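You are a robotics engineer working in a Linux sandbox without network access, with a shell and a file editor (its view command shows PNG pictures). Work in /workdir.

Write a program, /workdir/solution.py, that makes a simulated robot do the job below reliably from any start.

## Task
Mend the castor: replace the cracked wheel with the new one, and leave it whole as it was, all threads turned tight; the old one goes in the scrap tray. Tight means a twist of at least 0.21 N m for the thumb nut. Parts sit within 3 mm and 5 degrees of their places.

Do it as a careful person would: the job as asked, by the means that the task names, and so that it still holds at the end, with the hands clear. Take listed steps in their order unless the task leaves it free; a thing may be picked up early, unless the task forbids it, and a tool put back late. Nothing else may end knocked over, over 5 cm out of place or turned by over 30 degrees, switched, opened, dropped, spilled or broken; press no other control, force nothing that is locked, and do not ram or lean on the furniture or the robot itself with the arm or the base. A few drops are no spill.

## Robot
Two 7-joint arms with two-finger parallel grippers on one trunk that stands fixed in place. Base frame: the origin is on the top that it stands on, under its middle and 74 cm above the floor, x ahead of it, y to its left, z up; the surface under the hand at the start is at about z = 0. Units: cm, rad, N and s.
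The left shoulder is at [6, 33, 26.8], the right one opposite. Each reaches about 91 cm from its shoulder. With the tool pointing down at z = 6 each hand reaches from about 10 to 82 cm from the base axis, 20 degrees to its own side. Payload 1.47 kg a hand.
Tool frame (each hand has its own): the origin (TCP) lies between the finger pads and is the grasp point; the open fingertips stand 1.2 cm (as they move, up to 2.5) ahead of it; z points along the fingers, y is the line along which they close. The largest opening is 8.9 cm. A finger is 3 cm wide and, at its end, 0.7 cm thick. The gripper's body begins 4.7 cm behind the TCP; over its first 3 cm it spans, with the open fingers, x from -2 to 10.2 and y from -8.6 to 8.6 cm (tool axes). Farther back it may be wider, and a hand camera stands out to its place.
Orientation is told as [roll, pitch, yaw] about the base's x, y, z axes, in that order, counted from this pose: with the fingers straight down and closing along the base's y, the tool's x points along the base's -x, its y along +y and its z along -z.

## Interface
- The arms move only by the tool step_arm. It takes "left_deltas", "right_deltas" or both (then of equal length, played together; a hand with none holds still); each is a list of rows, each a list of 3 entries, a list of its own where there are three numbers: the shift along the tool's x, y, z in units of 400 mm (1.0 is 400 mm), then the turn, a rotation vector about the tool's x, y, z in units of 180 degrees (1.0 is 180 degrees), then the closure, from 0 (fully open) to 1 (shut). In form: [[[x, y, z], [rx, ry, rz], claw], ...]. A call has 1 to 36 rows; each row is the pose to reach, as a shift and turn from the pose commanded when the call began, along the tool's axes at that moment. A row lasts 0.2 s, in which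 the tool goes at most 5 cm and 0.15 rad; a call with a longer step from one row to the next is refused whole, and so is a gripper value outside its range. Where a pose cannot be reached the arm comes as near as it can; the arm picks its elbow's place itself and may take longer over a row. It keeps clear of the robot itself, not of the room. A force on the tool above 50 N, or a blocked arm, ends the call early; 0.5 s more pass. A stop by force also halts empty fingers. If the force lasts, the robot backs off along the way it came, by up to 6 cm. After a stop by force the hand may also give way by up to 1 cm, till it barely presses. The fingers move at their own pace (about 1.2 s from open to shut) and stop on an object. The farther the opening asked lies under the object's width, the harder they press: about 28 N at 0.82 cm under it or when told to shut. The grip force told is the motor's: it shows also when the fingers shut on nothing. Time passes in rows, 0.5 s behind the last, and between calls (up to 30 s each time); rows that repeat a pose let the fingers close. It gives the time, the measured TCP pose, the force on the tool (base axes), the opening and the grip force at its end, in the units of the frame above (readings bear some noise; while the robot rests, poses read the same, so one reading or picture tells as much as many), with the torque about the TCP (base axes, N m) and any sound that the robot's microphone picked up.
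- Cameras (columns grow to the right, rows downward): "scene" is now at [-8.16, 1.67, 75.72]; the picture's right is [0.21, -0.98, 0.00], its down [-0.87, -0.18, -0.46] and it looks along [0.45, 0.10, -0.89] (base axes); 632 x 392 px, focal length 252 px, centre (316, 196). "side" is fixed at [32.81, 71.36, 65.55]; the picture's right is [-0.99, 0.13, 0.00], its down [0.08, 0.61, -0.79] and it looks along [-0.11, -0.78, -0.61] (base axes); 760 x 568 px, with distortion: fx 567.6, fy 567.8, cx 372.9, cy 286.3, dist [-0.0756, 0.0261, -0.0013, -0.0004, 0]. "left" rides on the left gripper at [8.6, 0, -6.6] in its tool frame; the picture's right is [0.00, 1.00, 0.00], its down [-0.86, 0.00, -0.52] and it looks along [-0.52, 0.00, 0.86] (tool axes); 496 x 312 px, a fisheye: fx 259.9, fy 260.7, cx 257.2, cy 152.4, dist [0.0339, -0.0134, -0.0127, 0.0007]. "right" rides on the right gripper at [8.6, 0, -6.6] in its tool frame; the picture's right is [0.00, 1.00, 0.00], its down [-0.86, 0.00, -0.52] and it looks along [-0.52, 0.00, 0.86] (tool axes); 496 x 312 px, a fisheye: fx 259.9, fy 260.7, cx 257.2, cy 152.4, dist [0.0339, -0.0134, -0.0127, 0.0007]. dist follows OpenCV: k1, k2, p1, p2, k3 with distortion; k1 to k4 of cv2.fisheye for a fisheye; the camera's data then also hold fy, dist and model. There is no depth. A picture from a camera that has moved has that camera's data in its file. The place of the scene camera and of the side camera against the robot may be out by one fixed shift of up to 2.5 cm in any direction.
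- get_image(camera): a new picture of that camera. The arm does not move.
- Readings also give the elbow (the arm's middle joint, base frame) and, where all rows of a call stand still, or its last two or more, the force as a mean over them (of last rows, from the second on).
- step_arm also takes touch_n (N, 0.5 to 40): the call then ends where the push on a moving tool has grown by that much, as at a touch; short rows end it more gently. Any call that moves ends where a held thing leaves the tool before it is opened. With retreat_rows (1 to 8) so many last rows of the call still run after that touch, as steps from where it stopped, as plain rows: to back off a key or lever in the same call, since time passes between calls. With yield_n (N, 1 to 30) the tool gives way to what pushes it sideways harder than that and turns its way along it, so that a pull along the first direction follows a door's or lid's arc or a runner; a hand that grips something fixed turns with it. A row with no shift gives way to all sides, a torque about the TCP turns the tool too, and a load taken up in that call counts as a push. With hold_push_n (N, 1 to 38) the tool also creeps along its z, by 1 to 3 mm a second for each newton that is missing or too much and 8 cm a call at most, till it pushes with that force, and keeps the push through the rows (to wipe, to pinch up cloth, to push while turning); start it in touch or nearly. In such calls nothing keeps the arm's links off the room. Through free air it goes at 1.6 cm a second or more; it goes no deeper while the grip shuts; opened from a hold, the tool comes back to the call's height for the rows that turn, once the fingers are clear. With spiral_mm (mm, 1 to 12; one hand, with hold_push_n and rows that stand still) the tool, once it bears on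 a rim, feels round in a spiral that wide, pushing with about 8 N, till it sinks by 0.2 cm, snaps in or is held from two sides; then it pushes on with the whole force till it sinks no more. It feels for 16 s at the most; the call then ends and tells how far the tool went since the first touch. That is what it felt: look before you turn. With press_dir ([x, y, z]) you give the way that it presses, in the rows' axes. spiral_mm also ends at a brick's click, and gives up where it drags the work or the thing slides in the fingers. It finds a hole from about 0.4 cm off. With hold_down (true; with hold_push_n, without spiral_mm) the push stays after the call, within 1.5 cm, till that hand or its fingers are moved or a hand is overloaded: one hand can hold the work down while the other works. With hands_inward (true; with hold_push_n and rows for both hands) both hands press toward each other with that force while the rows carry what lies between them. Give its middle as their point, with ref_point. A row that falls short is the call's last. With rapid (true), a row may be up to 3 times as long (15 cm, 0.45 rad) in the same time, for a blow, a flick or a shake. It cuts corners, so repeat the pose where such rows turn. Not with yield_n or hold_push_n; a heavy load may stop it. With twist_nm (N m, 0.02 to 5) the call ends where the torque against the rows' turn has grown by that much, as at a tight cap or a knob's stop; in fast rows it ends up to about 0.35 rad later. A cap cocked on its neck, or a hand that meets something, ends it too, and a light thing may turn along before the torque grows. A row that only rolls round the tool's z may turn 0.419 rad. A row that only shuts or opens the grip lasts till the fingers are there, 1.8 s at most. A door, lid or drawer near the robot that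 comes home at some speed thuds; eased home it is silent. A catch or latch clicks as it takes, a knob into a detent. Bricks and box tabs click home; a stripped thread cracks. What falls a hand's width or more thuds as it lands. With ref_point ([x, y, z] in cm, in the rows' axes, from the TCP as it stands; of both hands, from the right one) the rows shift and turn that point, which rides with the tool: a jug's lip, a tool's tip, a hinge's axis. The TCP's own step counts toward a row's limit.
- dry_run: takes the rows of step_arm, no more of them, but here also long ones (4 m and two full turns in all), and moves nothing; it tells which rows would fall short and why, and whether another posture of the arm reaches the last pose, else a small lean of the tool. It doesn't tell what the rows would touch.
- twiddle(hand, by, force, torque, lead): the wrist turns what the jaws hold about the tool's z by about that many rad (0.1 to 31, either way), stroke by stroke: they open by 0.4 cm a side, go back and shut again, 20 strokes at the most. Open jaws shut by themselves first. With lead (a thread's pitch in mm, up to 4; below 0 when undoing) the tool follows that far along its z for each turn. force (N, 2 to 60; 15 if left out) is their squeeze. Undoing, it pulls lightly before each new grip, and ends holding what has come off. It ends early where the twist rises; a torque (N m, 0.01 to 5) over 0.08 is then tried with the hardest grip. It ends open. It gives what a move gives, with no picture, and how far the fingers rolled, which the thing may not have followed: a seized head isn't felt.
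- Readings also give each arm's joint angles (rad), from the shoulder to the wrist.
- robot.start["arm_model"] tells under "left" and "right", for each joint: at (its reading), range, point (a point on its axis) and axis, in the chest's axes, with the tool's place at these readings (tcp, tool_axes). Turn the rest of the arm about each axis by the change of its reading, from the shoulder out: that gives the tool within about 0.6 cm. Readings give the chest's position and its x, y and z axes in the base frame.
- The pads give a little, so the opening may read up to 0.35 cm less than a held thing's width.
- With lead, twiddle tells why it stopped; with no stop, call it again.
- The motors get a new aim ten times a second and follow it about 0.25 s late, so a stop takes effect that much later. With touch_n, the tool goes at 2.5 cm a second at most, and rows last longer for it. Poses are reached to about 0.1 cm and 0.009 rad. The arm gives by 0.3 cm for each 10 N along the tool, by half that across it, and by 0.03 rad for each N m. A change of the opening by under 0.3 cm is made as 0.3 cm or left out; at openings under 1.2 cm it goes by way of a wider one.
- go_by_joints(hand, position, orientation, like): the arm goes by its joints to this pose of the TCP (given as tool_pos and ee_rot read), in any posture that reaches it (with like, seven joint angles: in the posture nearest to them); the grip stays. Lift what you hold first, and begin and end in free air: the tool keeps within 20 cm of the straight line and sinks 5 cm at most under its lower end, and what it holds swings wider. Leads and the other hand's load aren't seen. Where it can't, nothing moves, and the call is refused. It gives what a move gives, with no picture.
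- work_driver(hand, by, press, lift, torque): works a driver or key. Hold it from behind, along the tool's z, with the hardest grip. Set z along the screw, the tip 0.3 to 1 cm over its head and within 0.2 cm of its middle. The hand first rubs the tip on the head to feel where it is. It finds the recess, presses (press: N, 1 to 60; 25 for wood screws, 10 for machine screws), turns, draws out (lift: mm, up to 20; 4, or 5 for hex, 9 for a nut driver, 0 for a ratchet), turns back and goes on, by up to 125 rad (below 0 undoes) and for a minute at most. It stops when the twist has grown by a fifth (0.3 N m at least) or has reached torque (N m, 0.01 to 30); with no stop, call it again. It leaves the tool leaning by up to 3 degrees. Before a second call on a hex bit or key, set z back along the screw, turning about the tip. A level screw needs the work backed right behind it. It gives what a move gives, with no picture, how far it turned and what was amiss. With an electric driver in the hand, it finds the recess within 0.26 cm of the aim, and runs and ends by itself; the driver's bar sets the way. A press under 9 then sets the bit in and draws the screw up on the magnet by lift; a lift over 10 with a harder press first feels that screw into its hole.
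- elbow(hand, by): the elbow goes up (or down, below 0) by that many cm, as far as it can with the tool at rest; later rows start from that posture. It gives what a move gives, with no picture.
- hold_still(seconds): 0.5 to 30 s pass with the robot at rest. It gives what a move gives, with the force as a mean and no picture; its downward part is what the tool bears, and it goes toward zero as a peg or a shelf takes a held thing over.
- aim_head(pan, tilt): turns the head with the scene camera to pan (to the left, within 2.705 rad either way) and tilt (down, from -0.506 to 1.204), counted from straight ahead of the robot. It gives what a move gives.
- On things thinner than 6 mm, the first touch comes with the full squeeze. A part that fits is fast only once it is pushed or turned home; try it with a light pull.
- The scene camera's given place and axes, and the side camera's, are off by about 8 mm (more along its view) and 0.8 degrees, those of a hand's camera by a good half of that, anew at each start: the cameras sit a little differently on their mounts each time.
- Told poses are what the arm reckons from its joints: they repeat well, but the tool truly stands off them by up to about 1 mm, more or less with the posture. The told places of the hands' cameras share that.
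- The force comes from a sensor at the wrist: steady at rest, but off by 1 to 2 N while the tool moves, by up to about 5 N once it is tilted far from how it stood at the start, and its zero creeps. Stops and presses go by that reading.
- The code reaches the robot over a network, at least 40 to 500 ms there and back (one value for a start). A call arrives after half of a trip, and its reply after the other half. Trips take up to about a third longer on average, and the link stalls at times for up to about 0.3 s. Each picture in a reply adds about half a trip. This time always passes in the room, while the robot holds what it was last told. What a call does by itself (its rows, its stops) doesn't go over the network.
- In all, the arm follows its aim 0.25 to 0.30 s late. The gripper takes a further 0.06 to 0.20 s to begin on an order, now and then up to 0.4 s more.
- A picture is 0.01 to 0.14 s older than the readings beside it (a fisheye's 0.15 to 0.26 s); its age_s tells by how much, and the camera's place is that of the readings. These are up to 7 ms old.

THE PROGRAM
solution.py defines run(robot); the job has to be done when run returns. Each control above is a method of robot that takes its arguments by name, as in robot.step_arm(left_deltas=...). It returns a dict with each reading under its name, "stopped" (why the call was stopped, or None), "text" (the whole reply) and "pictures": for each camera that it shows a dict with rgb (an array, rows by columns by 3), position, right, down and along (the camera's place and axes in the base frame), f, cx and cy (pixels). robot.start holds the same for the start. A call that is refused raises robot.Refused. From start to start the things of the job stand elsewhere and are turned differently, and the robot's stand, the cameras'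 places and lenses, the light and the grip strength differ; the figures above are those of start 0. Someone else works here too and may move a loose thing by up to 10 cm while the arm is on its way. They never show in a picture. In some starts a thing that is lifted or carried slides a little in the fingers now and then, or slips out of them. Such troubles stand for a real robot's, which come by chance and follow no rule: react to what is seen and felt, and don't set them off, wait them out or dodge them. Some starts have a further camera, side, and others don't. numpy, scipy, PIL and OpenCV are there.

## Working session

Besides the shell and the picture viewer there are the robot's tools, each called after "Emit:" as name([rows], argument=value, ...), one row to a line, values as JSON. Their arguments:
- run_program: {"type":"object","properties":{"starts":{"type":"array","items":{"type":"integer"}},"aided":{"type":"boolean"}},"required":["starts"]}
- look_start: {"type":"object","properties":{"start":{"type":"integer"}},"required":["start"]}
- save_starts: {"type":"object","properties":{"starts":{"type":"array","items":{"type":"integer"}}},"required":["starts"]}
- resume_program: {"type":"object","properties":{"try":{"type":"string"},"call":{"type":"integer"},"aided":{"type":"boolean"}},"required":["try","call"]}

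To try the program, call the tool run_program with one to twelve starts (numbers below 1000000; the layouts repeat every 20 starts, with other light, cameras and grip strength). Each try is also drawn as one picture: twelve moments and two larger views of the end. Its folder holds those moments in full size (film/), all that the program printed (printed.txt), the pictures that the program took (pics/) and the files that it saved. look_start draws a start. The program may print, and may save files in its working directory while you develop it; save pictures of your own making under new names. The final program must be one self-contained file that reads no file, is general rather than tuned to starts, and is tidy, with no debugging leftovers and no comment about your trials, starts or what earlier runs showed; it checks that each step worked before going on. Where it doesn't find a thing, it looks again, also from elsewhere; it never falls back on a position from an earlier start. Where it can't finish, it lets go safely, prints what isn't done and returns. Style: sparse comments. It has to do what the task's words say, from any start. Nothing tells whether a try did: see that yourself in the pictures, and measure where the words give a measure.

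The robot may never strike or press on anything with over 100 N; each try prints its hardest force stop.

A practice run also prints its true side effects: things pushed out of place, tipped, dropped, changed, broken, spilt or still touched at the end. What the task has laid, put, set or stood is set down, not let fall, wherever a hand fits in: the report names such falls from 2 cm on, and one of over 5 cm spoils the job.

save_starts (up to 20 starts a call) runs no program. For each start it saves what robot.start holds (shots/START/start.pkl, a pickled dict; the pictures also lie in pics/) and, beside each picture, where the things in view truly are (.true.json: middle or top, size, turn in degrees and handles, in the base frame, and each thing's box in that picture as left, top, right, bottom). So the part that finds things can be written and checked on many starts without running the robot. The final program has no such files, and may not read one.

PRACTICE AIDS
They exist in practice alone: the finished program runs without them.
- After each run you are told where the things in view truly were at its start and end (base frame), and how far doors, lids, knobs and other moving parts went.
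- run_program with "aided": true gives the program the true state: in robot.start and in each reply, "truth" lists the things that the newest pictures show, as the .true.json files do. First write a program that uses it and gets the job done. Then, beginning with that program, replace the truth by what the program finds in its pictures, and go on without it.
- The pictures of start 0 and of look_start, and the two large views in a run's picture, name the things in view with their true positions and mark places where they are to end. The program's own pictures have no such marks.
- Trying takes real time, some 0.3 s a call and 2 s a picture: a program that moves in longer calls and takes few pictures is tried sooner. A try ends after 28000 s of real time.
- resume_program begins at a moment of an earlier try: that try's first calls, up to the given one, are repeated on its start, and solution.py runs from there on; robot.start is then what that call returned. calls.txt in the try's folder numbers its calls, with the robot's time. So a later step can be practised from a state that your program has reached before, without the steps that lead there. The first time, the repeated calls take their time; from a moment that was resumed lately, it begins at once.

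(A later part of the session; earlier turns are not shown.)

View /tmp/a.png

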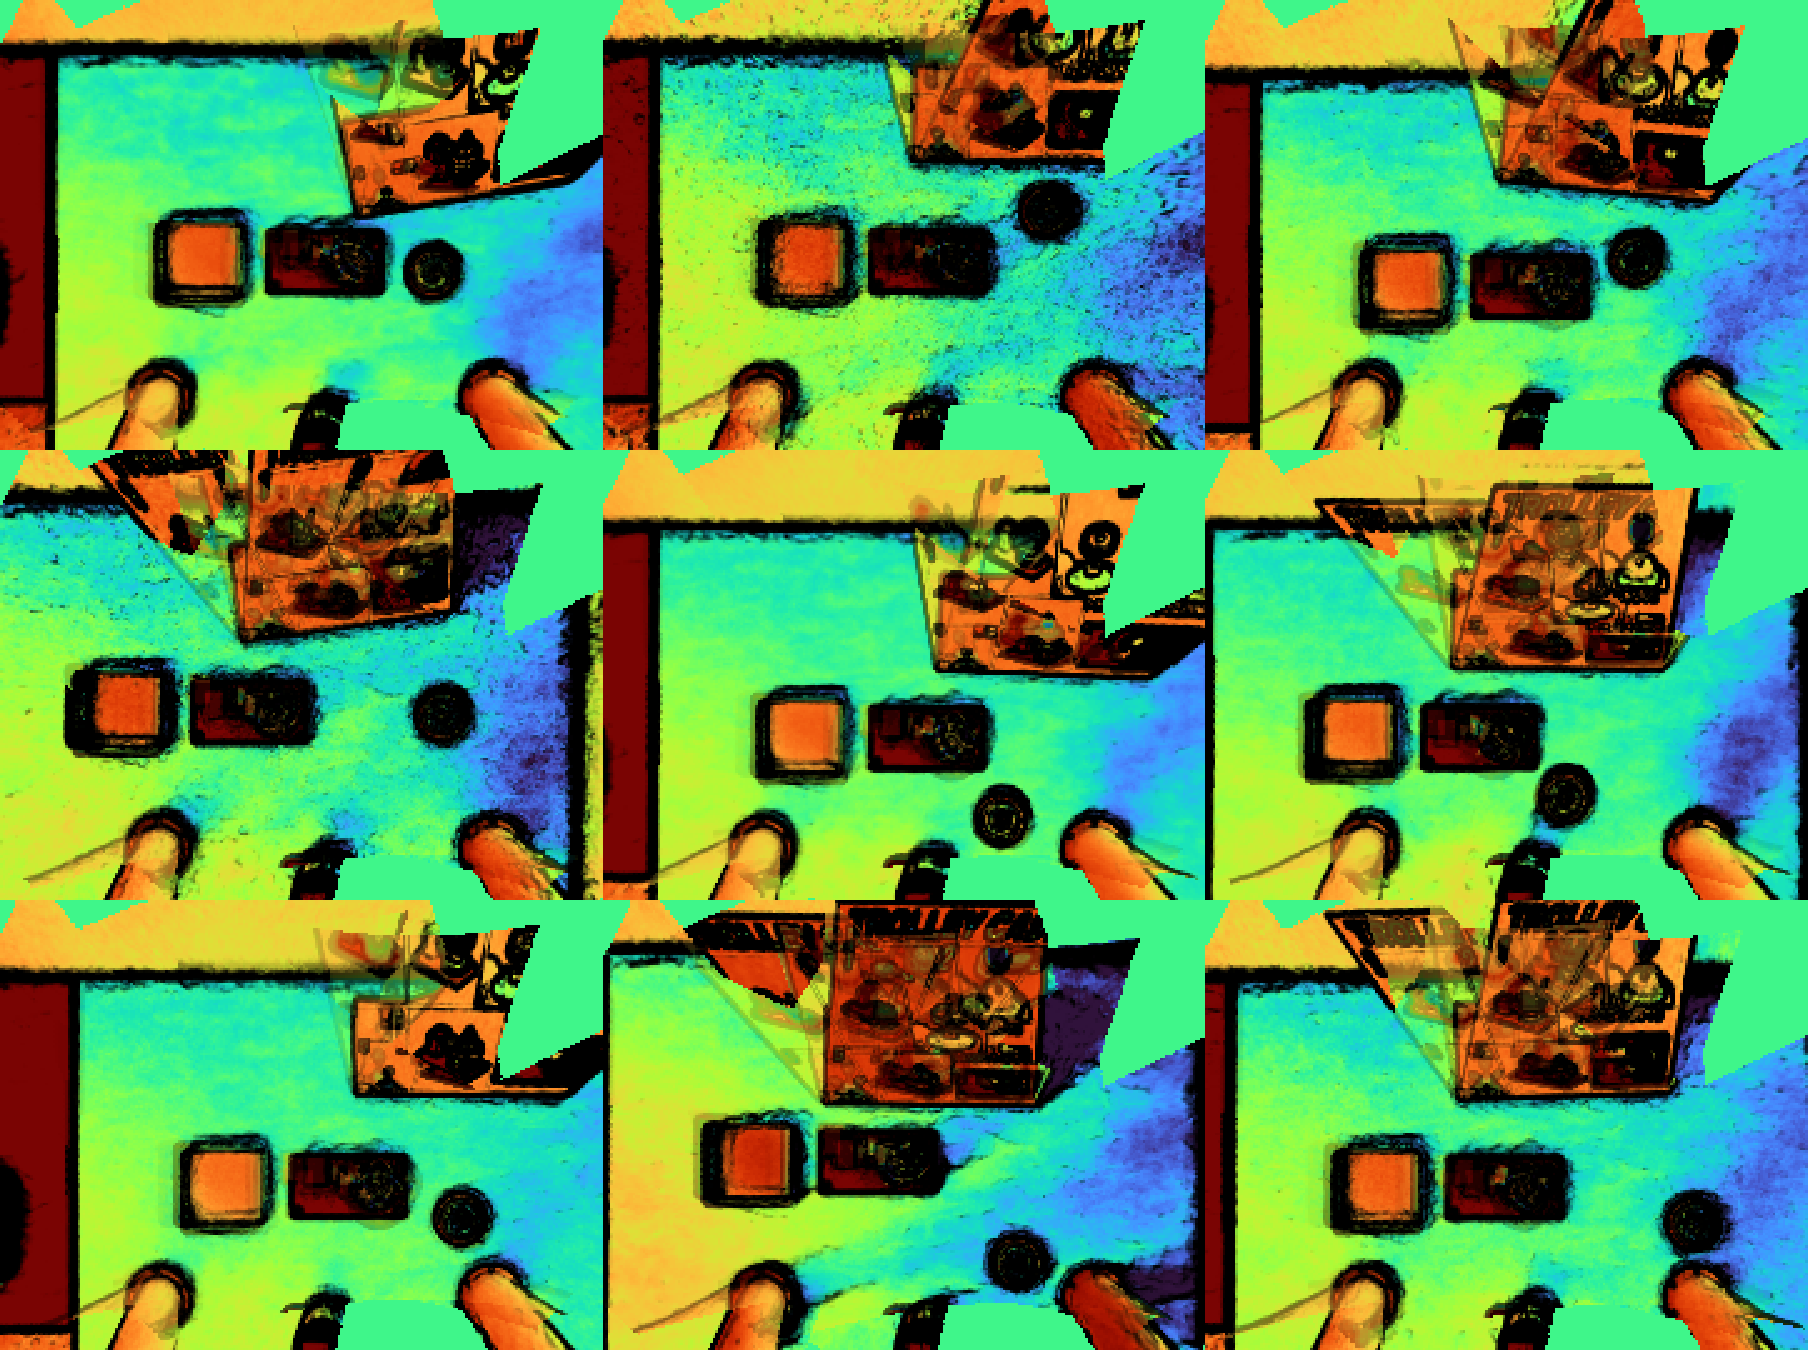

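```bash
cd /workdir; cat dev/build.sh; wc -l dev/*.py; cat dev/head.py dev/motion.py
```

```text
#!/bin/sh
cd /workdir
cat dev/head.py dev/motion.py dev/vision.py dev/bench.py dev/job.py > dev/clean.py
if [ "$1" = final ]; then cp dev/clean.py solution.py; else cat dev/clean.py dev/log.py $1 > solution.py; fi
python3 -m py_compile solution.py && wc -l solution.py
    64 dev/base.py
    55 dev/bench.py
    24 dev/cam.py
   869 dev/clean.py
    47 dev/col1.py
    20 dev/ex1.py
    21 dev/ex10.py
    19 dev/ex11.py
    17 dev/ex12.py
    21 dev/ex2.py
    17 dev/ex3.py
    27 dev/ex4.py
    36 dev/ex5.py
    40 dev/ex6.py
    10 dev/ex7.py
    40 dev/ex8.py
    31 dev/ex9.py
    37 dev/head.py
    15 dev/held.py
   409 dev/job.py
    61 dev/log.py
    11 dev/mont.py
   168 dev/motion.py
    16 dev/off.py
   200 dev/vision.py
  2275 total
"""Mends the castor with the left arm and its hand camera. Lengths are in cm."""
from dataclasses import dataclass

import cv2
import numpy as np
from scipy.ndimage import distance_transform_edt, map_coordinates
from scipy.optimize import least_squares
from scipy.spatial.transform import Rotation


@dataclass(frozen=True)
class Part:
    name: str
    radius: float
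    height: float
    width: float    # between the fingers
    opening: float  # of the fingers on their way to it
    grip: float     # TCP height over its underside
    seat: float     # height of its underside on the axle
    lands: float    # the same where it comes to rest when slid on


CAP = Part('cap', 0.9, 1.8, 1.8, 4.4, 2.8, 11.9, 12.05)
NUT = Part('nut', 1.5, 1.6, 2.87, 5.0, 2.8, 10.1, 10.85)
GUARD = Part('guard', 2.5, 1.0, 4.98, 7.1, 2.47, 9.1, 9.1)
OLD_WHEEL = Part('cracked wheel', 5.0, 3.6, 3.33, 5.6, 4.85, 5.4, 5.4)
WHEEL = Part('new wheel', 5.0, 3.6, 3.33, 5.6, 4.85, 5.4, 5.4)
RIM, RIM_HEIGHT = 3.92, 2.2
STUD_TOP, CASTOR_TOP, PITCH = 13.0, 13.7, 0.125
TRAY_HALF, TRAY_HEIGHT, TRAY_FLOOR = np.array([8.0, 7.5]), 4.0, 0.4
TIGHT = 0.32

UP = np.array([0.0, 0.0, 1.0])
DOWN = np.diag([-1.0, 1.0, -1.0])
SHOULDER = np.array([6.0, 33.0])
FULL_GAP = 8.87
WRIST_LIMIT = 2.85


class Trouble(Exception):
    """A step did not work."""


class Slipped(Trouble):
    """The held part has left the fingers."""


def wrap(angle):
    return (angle + np.pi) % (2 * np.pi) - np.pi


def at(xy, z):
    return np.array([xy[0], xy[1], z], float)


def attitude(yaw, tilt=0.0):
    """Tool axes; a positive tilt lifts the camera's side of the hand."""
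    return Rotation.from_euler('z', yaw).as_matrix() @ DOWN @ Rotation.from_euler('y', tilt).as_matrix()


def bearing(pos):
    return np.arctan2(pos[1] - SHOULDER[1], pos[0] - SHOULDER[0])


def heading(yaw):
    """The way from the TCP to the camera's side."""
    return -np.array([np.cos(yaw), np.sin(yaw)])


def easy_yaw(pos):
    """The yaw with the wrist in the middle of its range and the camera on the far side."""
    return wrap(bearing(pos) + np.pi)


def lean_for(pos):
    """The tilt that the hand needs to get this far out."""
    distance = np.linalg.norm(pos[:2] - SHOULDER)
    return 0.0 if distance < 68.5 else float(np.arcsin(np.clip((distance - 67) / 24, 0.25, 0.72)))


def tip_reach(gap):
    """How far the fingertips stand ahead of the TCP at this opening."""
    return float(np.interp(gap, [0, 1.8, 3.07, 4.41, 5.8, 7.08, 8.87], [2.46, 2.53, 2.49, 2.36, 2.13, 1.85, 1.23]))


def forward(model, joints, chest):
    """TCP place and tool axes of an arm at these joint angles."""
    turn, shift = np.eye(3), np.zeros(3)
    for point, axis, zero, angle in zip(model['point'], model['axis'], model['at'], joints):
        step = Rotation.from_rotvec(np.array(axis) / np.linalg.norm(axis) * (angle - zero)).as_matrix()
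        shift = shift + turn @ (point - step @ point)
        turn = turn @ step
    return turn @ model['tcp'] + shift + chest, turn @ np.array(model['tool_axes']).T


class Arm:
    """The left arm, moved in base coordinates."""

    def __init__(self, robot):
        self.robot, self.last = robot, robot.start
        self.claw, self.holding = 0.0, None

    pos = property(lambda self: np.array(self.last['left_tool_pos'], float))
    rot = property(lambda self: Rotation.from_euler('xyz', self.last['left_ee_rot']).as_matrix() @ DOWN)
    yaw = property(lambda self: float(np.arctan2(-self.rot[0, 1], self.rot[1, 1])))
    tilt = property(lambda self: float(np.arctan2(self.rot[2, 0], -self.rot[2, 2])))
    gap = property(lambda self: self.last['left_finger_gap'])
    force = property(lambda self: np.array(self.last['left_contact_force'], float))
    twist = property(lambda self: self.last['left_moment'][2])
    wrist = property(lambda self: self.last['left_joint angles'][6])
    stopped = property(lambda self: bool(self.last['stopped']))

    def heard(self, sound):
        return any(line.startswith('heard') and sound in line for line in self.last['text'].split('\n'))

    def row(self, shift=(0, 0, 0), turn=(0, 0, 0)):
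        return [[float(v) / 40 for v in shift], [float(v) / np.pi for v in turn], float(self.claw)]

    def play(self, rows, **options):
        self.last = self.robot.step_arm(left_deltas=rows, **options)
        if self.holding and (self.gap < self.holding.width - 0.6 or 'left the tool' in (self.last['stopped'] or '')):
            part, self.holding = self.holding, None
            raise Slipped(f'the {part.name} left the fingers')

    def wrist_at(self, pos, yaw):
        """The wrist angle that a pose would take."""
        return wrap(self.wrist + yaw - self.yaw - wrap(bearing(pos) - bearing(self.pos)))

    def rows_to(self, pos, yaw, tilt, step):
        turn = self.wrist_at(pos, yaw) - self.wrist + wrap(bearing(pos) - bearing(self.pos))
        way, lean = pos - self.pos, tilt - self.tilt
        count = int(max(1, np.ceil(np.linalg.norm(way) / step), np.ceil(np.hypot(turn, lean) / 0.135)))
        rows = []
        for part in np.arange(1, count + 1) / count:
            if abs(turn * part) > 3.0:
                break
            rot = attitude(self.yaw + turn * part, self.tilt + lean * part)
            rows.append(self.row(self.rot.T @ way * part, Rotation.from_matrix(self.rot.T @ rot).as_rotvec()))
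        return rows[:34], len(rows) == count <= 34

    def go(self, pos, yaw=None, tilt=0.0, step=None, rest=0, touch=None):
        """Straight move; returns True if it ended at a touch."""
        pos, yaw = np.array(pos, float), self.yaw if yaw is None else yaw
        for _ in range(8):
            rows, whole = self.rows_to(pos, yaw, tilt, step or (2.0 if self.holding else 3.5))
            self.play(rows + rows[-1:] * (rest if whole else 0), **({'touch_n': touch} if touch else {}))
            if self.stopped:
                if touch and 'as was asked' in self.last['stopped']:
                    return True
                raise Trouble(self.last['stopped'])
            if 'out of reach' in self.last['text'] and np.linalg.norm(pos - self.pos) > 0.4:
                raise Trouble('a pose is out of reach')
            if whole:
                return False
        raise Trouble('the arm does not get to its pose')

    def settle(self, pos, yaw=None, tilt=0.0, within=0.035):
        yaw = self.yaw if yaw is None else yaw
        for _ in range(4):
            if np.linalg.norm((pos - self.pos) * [1, 1, 0.5]) < within:
                return
            self.go(pos, yaw, tilt, step=1.0)

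    def roll_rows(self, angle, advance=0.0, step=0.41):
        count = int(max(1, np.ceil(abs(angle) / step)))
        return [self.row((0, 0, advance * k / count), (0, 0, angle * k / count)) for k in range(1, count + 1)]

    def nudge(self, shift=(0, 0, 0), turn=0.0):
        """A small step in base axes from the commanded pose, with the force read at rest."""
        self.play([self.row(self.rot.T @ shift, (0, 0, turn))] * 3)

    def set_gap(self, gap):
        self.claw = float(np.clip(1 - gap / FULL_GAP, 0, 1))

    def open(self, gap):
        self.holding = None
        self.set_gap(gap)
        self.play([self.row()])

    def shut(self, part=None):
        """Shuts the fingers; tells whether they hold the part."""
        self.claw = 1.0
        self.play([self.row()])
        self.holding = part if part and abs(self.gap - part.width) < 0.3 else None
        return self.holding is not None

    def reaches(self, pos, yaw, tilt=0.0):
        rows, _ = self.rows_to(pos, yaw, tilt, 3.5)
        return self.robot.dry_run(left_deltas=rows)['text'].startswith('every row')

    def view(self):
        return View(self.robot.get_image(camera='left')['pictures']['left'], self.pos, self.rot, self.gap)


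def park_right(robot):
    """Stands the right arm upright over its foot, out of the left arm's way and off the wall."""
    axes = Rotation.from_euler('xyz', robot.start['right_ee_rot']).as_matrix() @ DOWN
    robot.step_arm(right_deltas=[[(axes.T @ UP * k / 10).tolist(), [0.0, 0.0, 0.0], 0.0] for k in (1, 2, 3)])
    joints = [0.15, -0.25, 0.0, 0.55, 0.0, 1.3, -2.9]
    pos, rot = forward(robot.start['arm_model']['right'], joints, np.array(robot.start['chest position']))
    reply = robot.go_by_joints(hand='right', position=pos.tolist(), like=joints,
                               orientation=Rotation.from_matrix(rot @ DOWN).as_euler('xyz').tolist())
    if reply['stopped']:
        raise Trouble(reply['stopped'])
    return reply
```

```bash
cd /workdir; cat dev/vision.py dev/bench.py
```

```text
# Tones are log(red/green), log(blue/green) and log(green), less those of the table.
def ramp(value, low, high):
    return np.clip((value - low) / (high - low), 0, 1)


def red(tones):
    return ramp(tones[..., 0], 0.18, 0.45) * ramp(tones[..., 1], -0.5, -0.3)


def yellow(tones):
    return ramp(tones[..., 1], -0.3, -0.6) * ramp(tones[..., 0], 0.8, 0.55)


def black(tones):
    return ramp(tones[..., 2] - 2 * np.minimum(tones[..., 1], 0.2), -0.5, -0.8) * ramp(np.abs(tones[..., 0]), 0.25, 0.15)


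def pale(tones):
    return ramp(tones[..., 1], 0.06, 0.12) * ramp(tones[..., 1], 0.4, 0.3) * ramp(tones[..., 2], -0.6, -0.3)


def bare(tones):
    return (ramp(np.abs(tones[..., 0]), 0.13, 0.08) * ramp(tones[..., 1], 0.12, 0.08)
            * ramp(tones[..., 1], -0.35, -0.25) * ramp(tones[..., 2], -1.1, -0.85))


def coolness(tones):
    return np.clip(tones[..., 1], -0.1, 0.3)


def edgy(tones):
    return ramp(np.hypot(*np.gradient(tones[..., 2])), 0.02, 0.07)


def light(tones):
    return np.exp(tones[..., 2])


def grid(centre, half, step):
    line = np.arange(-round(half / step), round(half / step) + 1) * step
    return np.stack(np.meshgrid(centre[0] + line, centre[1] + line, indexing='ij'), -1)


def lifted(xy, z):
    return np.concatenate([xy, np.full(xy.shape[:-1] + (1,), float(z))], -1)


class View:
    """A picture of the hand camera, with the fingers blanked out."""

    def __init__(self, picture, pos, rot, gap):
        self.picture = picture
        self.origin = np.array(picture['position'], float)
        self.axes = np.array([picture['right'], picture['down'], picture['along']], float)
        logs = np.log(cv2.GaussianBlur(picture['rgb'].astype(np.float32), (0, 0), 0.8) + 4)
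        self.tones = np.dstack([logs[..., 0] - logs[..., 1], logs[..., 2] - logs[..., 1], logs[..., 1]])
        rows, columns = np.indices(logs.shape[:2])
        self.clear = (np.hypot(columns - picture['cx'], rows - picture['cy']) < 1.0 * picture['f']).astype(np.float32)
        tip = tip_reach(gap) + 0.7
        for side in (-1, 1):
            corners = np.array([(x, side * (gap / 2 + y), z) for x in (-2.0, 2.2)
                                for y, z in ((-0.6, tip), (1.6, tip), (-0.6, -3.5), (5.5, -3.5))])
            outline = self.pixels(pos + corners @ rot.T, np.zeros(6))
            cv2.fillConvexPoly(self.clear, cv2.convexHull(outline.astype(np.int32)), 0)

    def pixels(self, points, mount):
        local = ((points - self.origin) @ self.axes.T - mount[:3]) @ Rotation.from_rotvec(mount[3:]).as_matrix()
        across = np.hypot(local[..., 0], local[..., 1]) + 1e-9
        angle = np.minimum(np.arctan2(across, local[..., 2]), 1.3)
        bent = angle * np.polyval([*self.picture['dist'][::-1], 1], angle ** 2) / across
        return (local[..., :2] * bent[..., None] * [self.picture['f'], self.picture['fy']]
                + [self.picture['cx'], self.picture['cy']])

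    def sample(self, layer, points, mount):
        """A layer's values at these points, and where they can be seen."""
        where = self.pixels(points, mount).astype(np.float32)
        return (cv2.remap(layer.astype(np.float32), where, None, cv2.INTER_LINEAR),
                cv2.remap(self.clear, where, None, cv2.INTER_LINEAR) > 0.99)


class Eye:
    """Finds things in views. It learns the table's colour and how the camera sits on the hand."""

    def __init__(self, views):
        self.mount = np.zeros(6)
        tones = np.concatenate([view.tones[view.clear > 0][::7] for view in views])
        self.table = np.median(tones, 0)
        for _ in range(8):
            self.table = np.median(tones[np.hypot(*(tones - self.table)[:, :2].T) < 0.07], 0)

    def plan(self, views, colour, cells, z):
        """A colour seen from above on the plane at height z; steep rays count most."""
        total, weight = np.zeros((2,) + cells.shape[:2], np.float32)
        for view in views:
            values, seen = view.sample(colour(view.tones - self.table), lifted(cells, z), self.mount)
            slope = np.linalg.norm(cells - view.origin[:2], axis=-1) / (view.origin[2] - z)
            share = seen / (1 + slope ** 2) ** 4
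            total, weight = total + share * values, weight + share
        return (total / np.maximum(weight, 1e-9)).astype(np.float32), (weight > 0).astype(np.float32)

    def rings(self, views, cells):
        """Gives a function for the mean of a colour on a ring round each cell."""
        step = cells[1, 0, 0] - cells[0, 0, 0]

        def ring(colour, z, inner, outer):
            values, seen = self.plan(views, colour, cells, z)
            radius = np.linalg.norm(grid((0, 0), outer + step, step), axis=-1)
            kernel = ramp(radius, outer + step / 2, outer - step / 2) * ramp(radius, inner - step / 2, inner + step / 2)
            kernel = (kernel / kernel.sum()).astype(np.float32)
            total, share = (cv2.filter2D(v, -1, kernel, borderType=cv2.BORDER_CONSTANT) for v in (values, seen))
            return total / np.maximum(share, 0.7)
        return ring

    def find(self, views, look, centre, half, step, avoid=()):
        """The best place for a look within a square, and its score from 0 to 1."""
        cells = grid(centre, half + 7, step)
        score = look(self.rings(views, cells)) * (np.abs(cells - centre).max(-1) <= half)
        for place, radius in avoid:
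            score = score * (np.linalg.norm(cells - place, axis=-1) > radius)
        best = cells[np.unravel_index(score.argmax(), score.shape)]
        weight = np.maximum(score - 0.8 * score.max(), 0) * (np.linalg.norm(cells - best, axis=-1) < 1.5) + 1e-12
        return (cells * weight[..., None]).sum((0, 1)) / weight.sum(), float(score.max())

    def find_tray(self, views, centre, half, empty=True):
        """The tray's middle, its turn and a score, from its rim and, while it is empty, its plain floor."""
        step = 0.4
        cells = grid(centre, half + 14, step)
        ring, edges = self.rings(views, cells), self.plan(views, edgy, cells, TRAY_HEIGHT)[0]
        likely = np.abs(cells - centre).max(-1) <= half
        if empty:
            likely = (likely * ramp(ring(pale, 0.4, 0, 5.5), 0.35, 0.6) * ramp(ring(edgy, 0.4, 0, 5), 0.2, 0.08)
                      * ramp(ring(bare, 0, 12, 14), 0.25, 0.45))
        best = (np.array(centre, float), 0.0, 0.0)
        for turn in np.radians(np.arange(0, 180, 3)):
            outline = ramp(np.abs(outside_tray(grid((0, 0), 12, step), turn) + 0.15), 0.6, 0.2)
            score = cv2.filter2D(edges, -1, (outline / outline.sum()).astype(np.float32)) * likely
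            if score.max() > best[2]:
                best = (cells[np.unravel_index(score.argmax(), score.shape)], turn, float(score.max()))
        return best

    def rim(self, view, centre, z):
        """Pixels on the edge between a wheel's red rim and its tyre."""
        angles, radii = np.arange(48) * np.pi / 24, RIM + np.arange(-0.9, 0.9, 0.03)
        spokes = np.stack([np.cos(angles), np.sin(angles)], -1)
        tones = view.tones - self.table
        redness = np.exp(tones[..., 2]) * (np.exp(tones[..., 0]) - 1)
        values, seen = view.sample(redness, lifted(centre + spokes[:, None] * radii[:, None], z), self.mount)
        fall = -np.gradient(cv2.GaussianBlur(values, (0, 0), 2, sigmaY=0.01), axis=1)
        good = seen.all(1) & (fall.max(1) > 0.35 * np.percentile(fall.max(1), 75))
        return view.pixels(lifted(centre + spokes * radii[fall.argmax(1), None], z), self.mount)[good], angles[good]

    def calibrate(self, views, axle):
        """Fits the camera's mount and the axle's place to the old wheel's rim, seen from all round."""
        z, radius = WHEEL.seat + RIM_HEIGHT, RIM
        places = [self.find([view], lambda ring: wheel_look(ring, WHEEL.seat, 2.9), axle, 2.5, 0.15)[0] for view in views]
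        edges = [self.rim(view, place, z) for view, place in zip(views, places)]
        around = np.linspace(0, 2 * np.pi, 181)
        circle = np.stack([np.cos(around), np.sin(around)], -1)

        def misfit(values):
            errors = [values[:3] / 0.4, values[3:6] / 0.01, [(values[8] - RIM) / 0.05]]
            for view, (pixels, _) in zip(views, edges):
                line = view.pixels(lifted(values[6:8] + values[8] * circle, z), values[:6])
                nearest = np.linalg.norm(pixels[:, None] - line[:-1], axis=-1).argmin(1)
                along, off = line[nearest + 1] - line[nearest], pixels - line[nearest]
                errors.append((along[:, 0] * off[:, 1] - along[:, 1] * off[:, 0]) / np.linalg.norm(along, axis=1))
            return np.concatenate(errors)
        fit = least_squares(misfit, np.r_[self.mount, np.mean(places, 0), radius], loss='soft_l1', x_scale='jac')
        self.mount = fit.x[:6]
        return fit.x[6:8], float(np.median(np.abs(fit.fun)))


def outside_tray(offsets, turn):
    """The distance outward from the wall of a tray with this turn."""
    axes = Rotation.from_euler('z', turn).as_matrix()[:2, :2]
    return (np.abs(offsets @ axes) - TRAY_HALF).max(-1)


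def wheel_look(ring, z=0.0, inner=2.0):
    z += RIM_HEIGHT
    return ring(red, z, inner, RIM - 0.1) * (1 - ring(red, z, RIM + 0.15, 4.9))


def castor_look(ring):
    return wheel_look(ring, WHEEL.seat, 2.9) * ramp(ring(yellow, NUT.seat + 1.2, 0, 2.2), 0.01, 0.08)


def guard_look(ring, z=0.0):
    return ring(black, z + 0.6, 0.8, 2.5) * (1 - ring(black, z + 0.6, 2.7, 3.6))


def nut_look(ring, z=0.0):
    return ring(yellow, z + 1.1, 0.5, 1.5) * (1 - ring(yellow, z + 1.1, 1.7, 2.8))


def cap_look(ring, z=0.0):
    contrast = ring(coolness, z + 1.5, 0, 0.8) - ring(coolness, z + 1.5, 1.3, 2.3)
    return np.clip(contrast / 0.16, 0, 1.5) * ring(bare, z, 2.2, 3.4)


class Bench:
    """A plan of the table: what stands tall on it, and where the loose things lie."""

    def __init__(self, eye, views, axle, wheel, tray, tray_turn):
        self.axle, self.tray, self.tray_turn = axle, tray, tray_turn
        self.places = {WHEEL: wheel}
        self.cells = grid((35, 0), 70, 1.0)
        taken = eye.plan(views, bare, self.cells, 0)[0] < 0.6
        taken &= (np.linalg.norm(self.cells - wheel, axis=-1) > 7) & (outside_tray(self.cells - tray, tray_turn) > 3.5)
        _, blobs, stats, _ = cv2.connectedComponentsWithStats(taken.astype(np.uint8))
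        taken &= stats[blobs, cv2.CC_STAT_AREA] > 8
        castor = (blobs == blobs[tuple(np.round(axle - self.cells[0, 0]).astype(int))])
        castor &= np.linalg.norm(self.cells - axle, axis=-1) < 20
        if castor.sum() > 450:
            castor &= np.linalg.norm(self.cells - axle, axis=-1) < 7
        self.fixed = distance_transform_edt(~taken) - distance_transform_edt(taken)
        self.tall = distance_transform_edt(~taken | castor)

    def room(self, layer, points):
        return map_coordinates(layer, np.moveaxis(points - self.cells[0, 0], -1, 0), order=1, mode='nearest')

    def loose_room(self, points, but):
        room = np.abs(outside_tray(points - self.tray, self.tray_turn))
        for part, place in self.places.items():
            if part is not but:
                room = np.minimum(room, np.linalg.norm(points - place, axis=-1) - part.radius)
        return room

    def hand_room(self, part, place, yaw):
        """The least clearance of fingers and hand on taking a part here with this yaw."""
        axes = attitude(yaw)[:2, :2]
        fingers = place + np.array([(x, side * (part.opening / 2 + y)) for x in (-1.5, 0, 1.5)
                                    for side in (-1, 1) for y in (0, 1.5)]) @ axes.T
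        body = place + np.array([(-4.5, 0), (-2, 8.6), (-2, -8.6), (2, 8.6), (2, -8.6), (7, 5), (7, -5),
                                 (10.5, 3), (10.5, -3)]) @ axes.T
        return min(self.loose_room(fingers, part).min() + 1, self.room(self.fixed, fingers).min(),
                   self.room(self.fixed, body).min() + 1)

    def free_spot(self, part):
        """The nearest place to the axle with room for the hand all round."""
        reach = np.linalg.norm(self.cells - SHOULDER, axis=-1)
        cost = (np.linalg.norm(self.cells - self.axle, axis=-1) + 10 * np.maximum(12 - self.fixed, 0)
                + 10 * np.maximum(max(part.radius + 3, 8) - self.loose_room(self.cells, part), 0)
                + 10 * np.maximum(np.abs(reach - 46) - 14, 0) + 10 * np.maximum(self.axle[0] - self.cells[..., 0], 0)
                + 1000 * (outside_tray(self.cells - self.tray, self.tray_turn) < 0))
        return self.cells[np.unravel_index(cost.argmin(), cost.shape)].copy()

    def travel_height(self, start, end, below):
        """The TCP height for a straight way, with something reaching this far below the TCP."""
        way = np.linspace(start[:2], end[:2], 40)
        room = self.room(self.tall, way).min()
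        over_castor = np.linalg.norm(way - self.axle, axis=-1).min() < 28
        return max(28 + below if room < 5.5 else 23 if room < 9 else 0, (CASTOR_TOP if over_castor else 4) + 1 + below)
```

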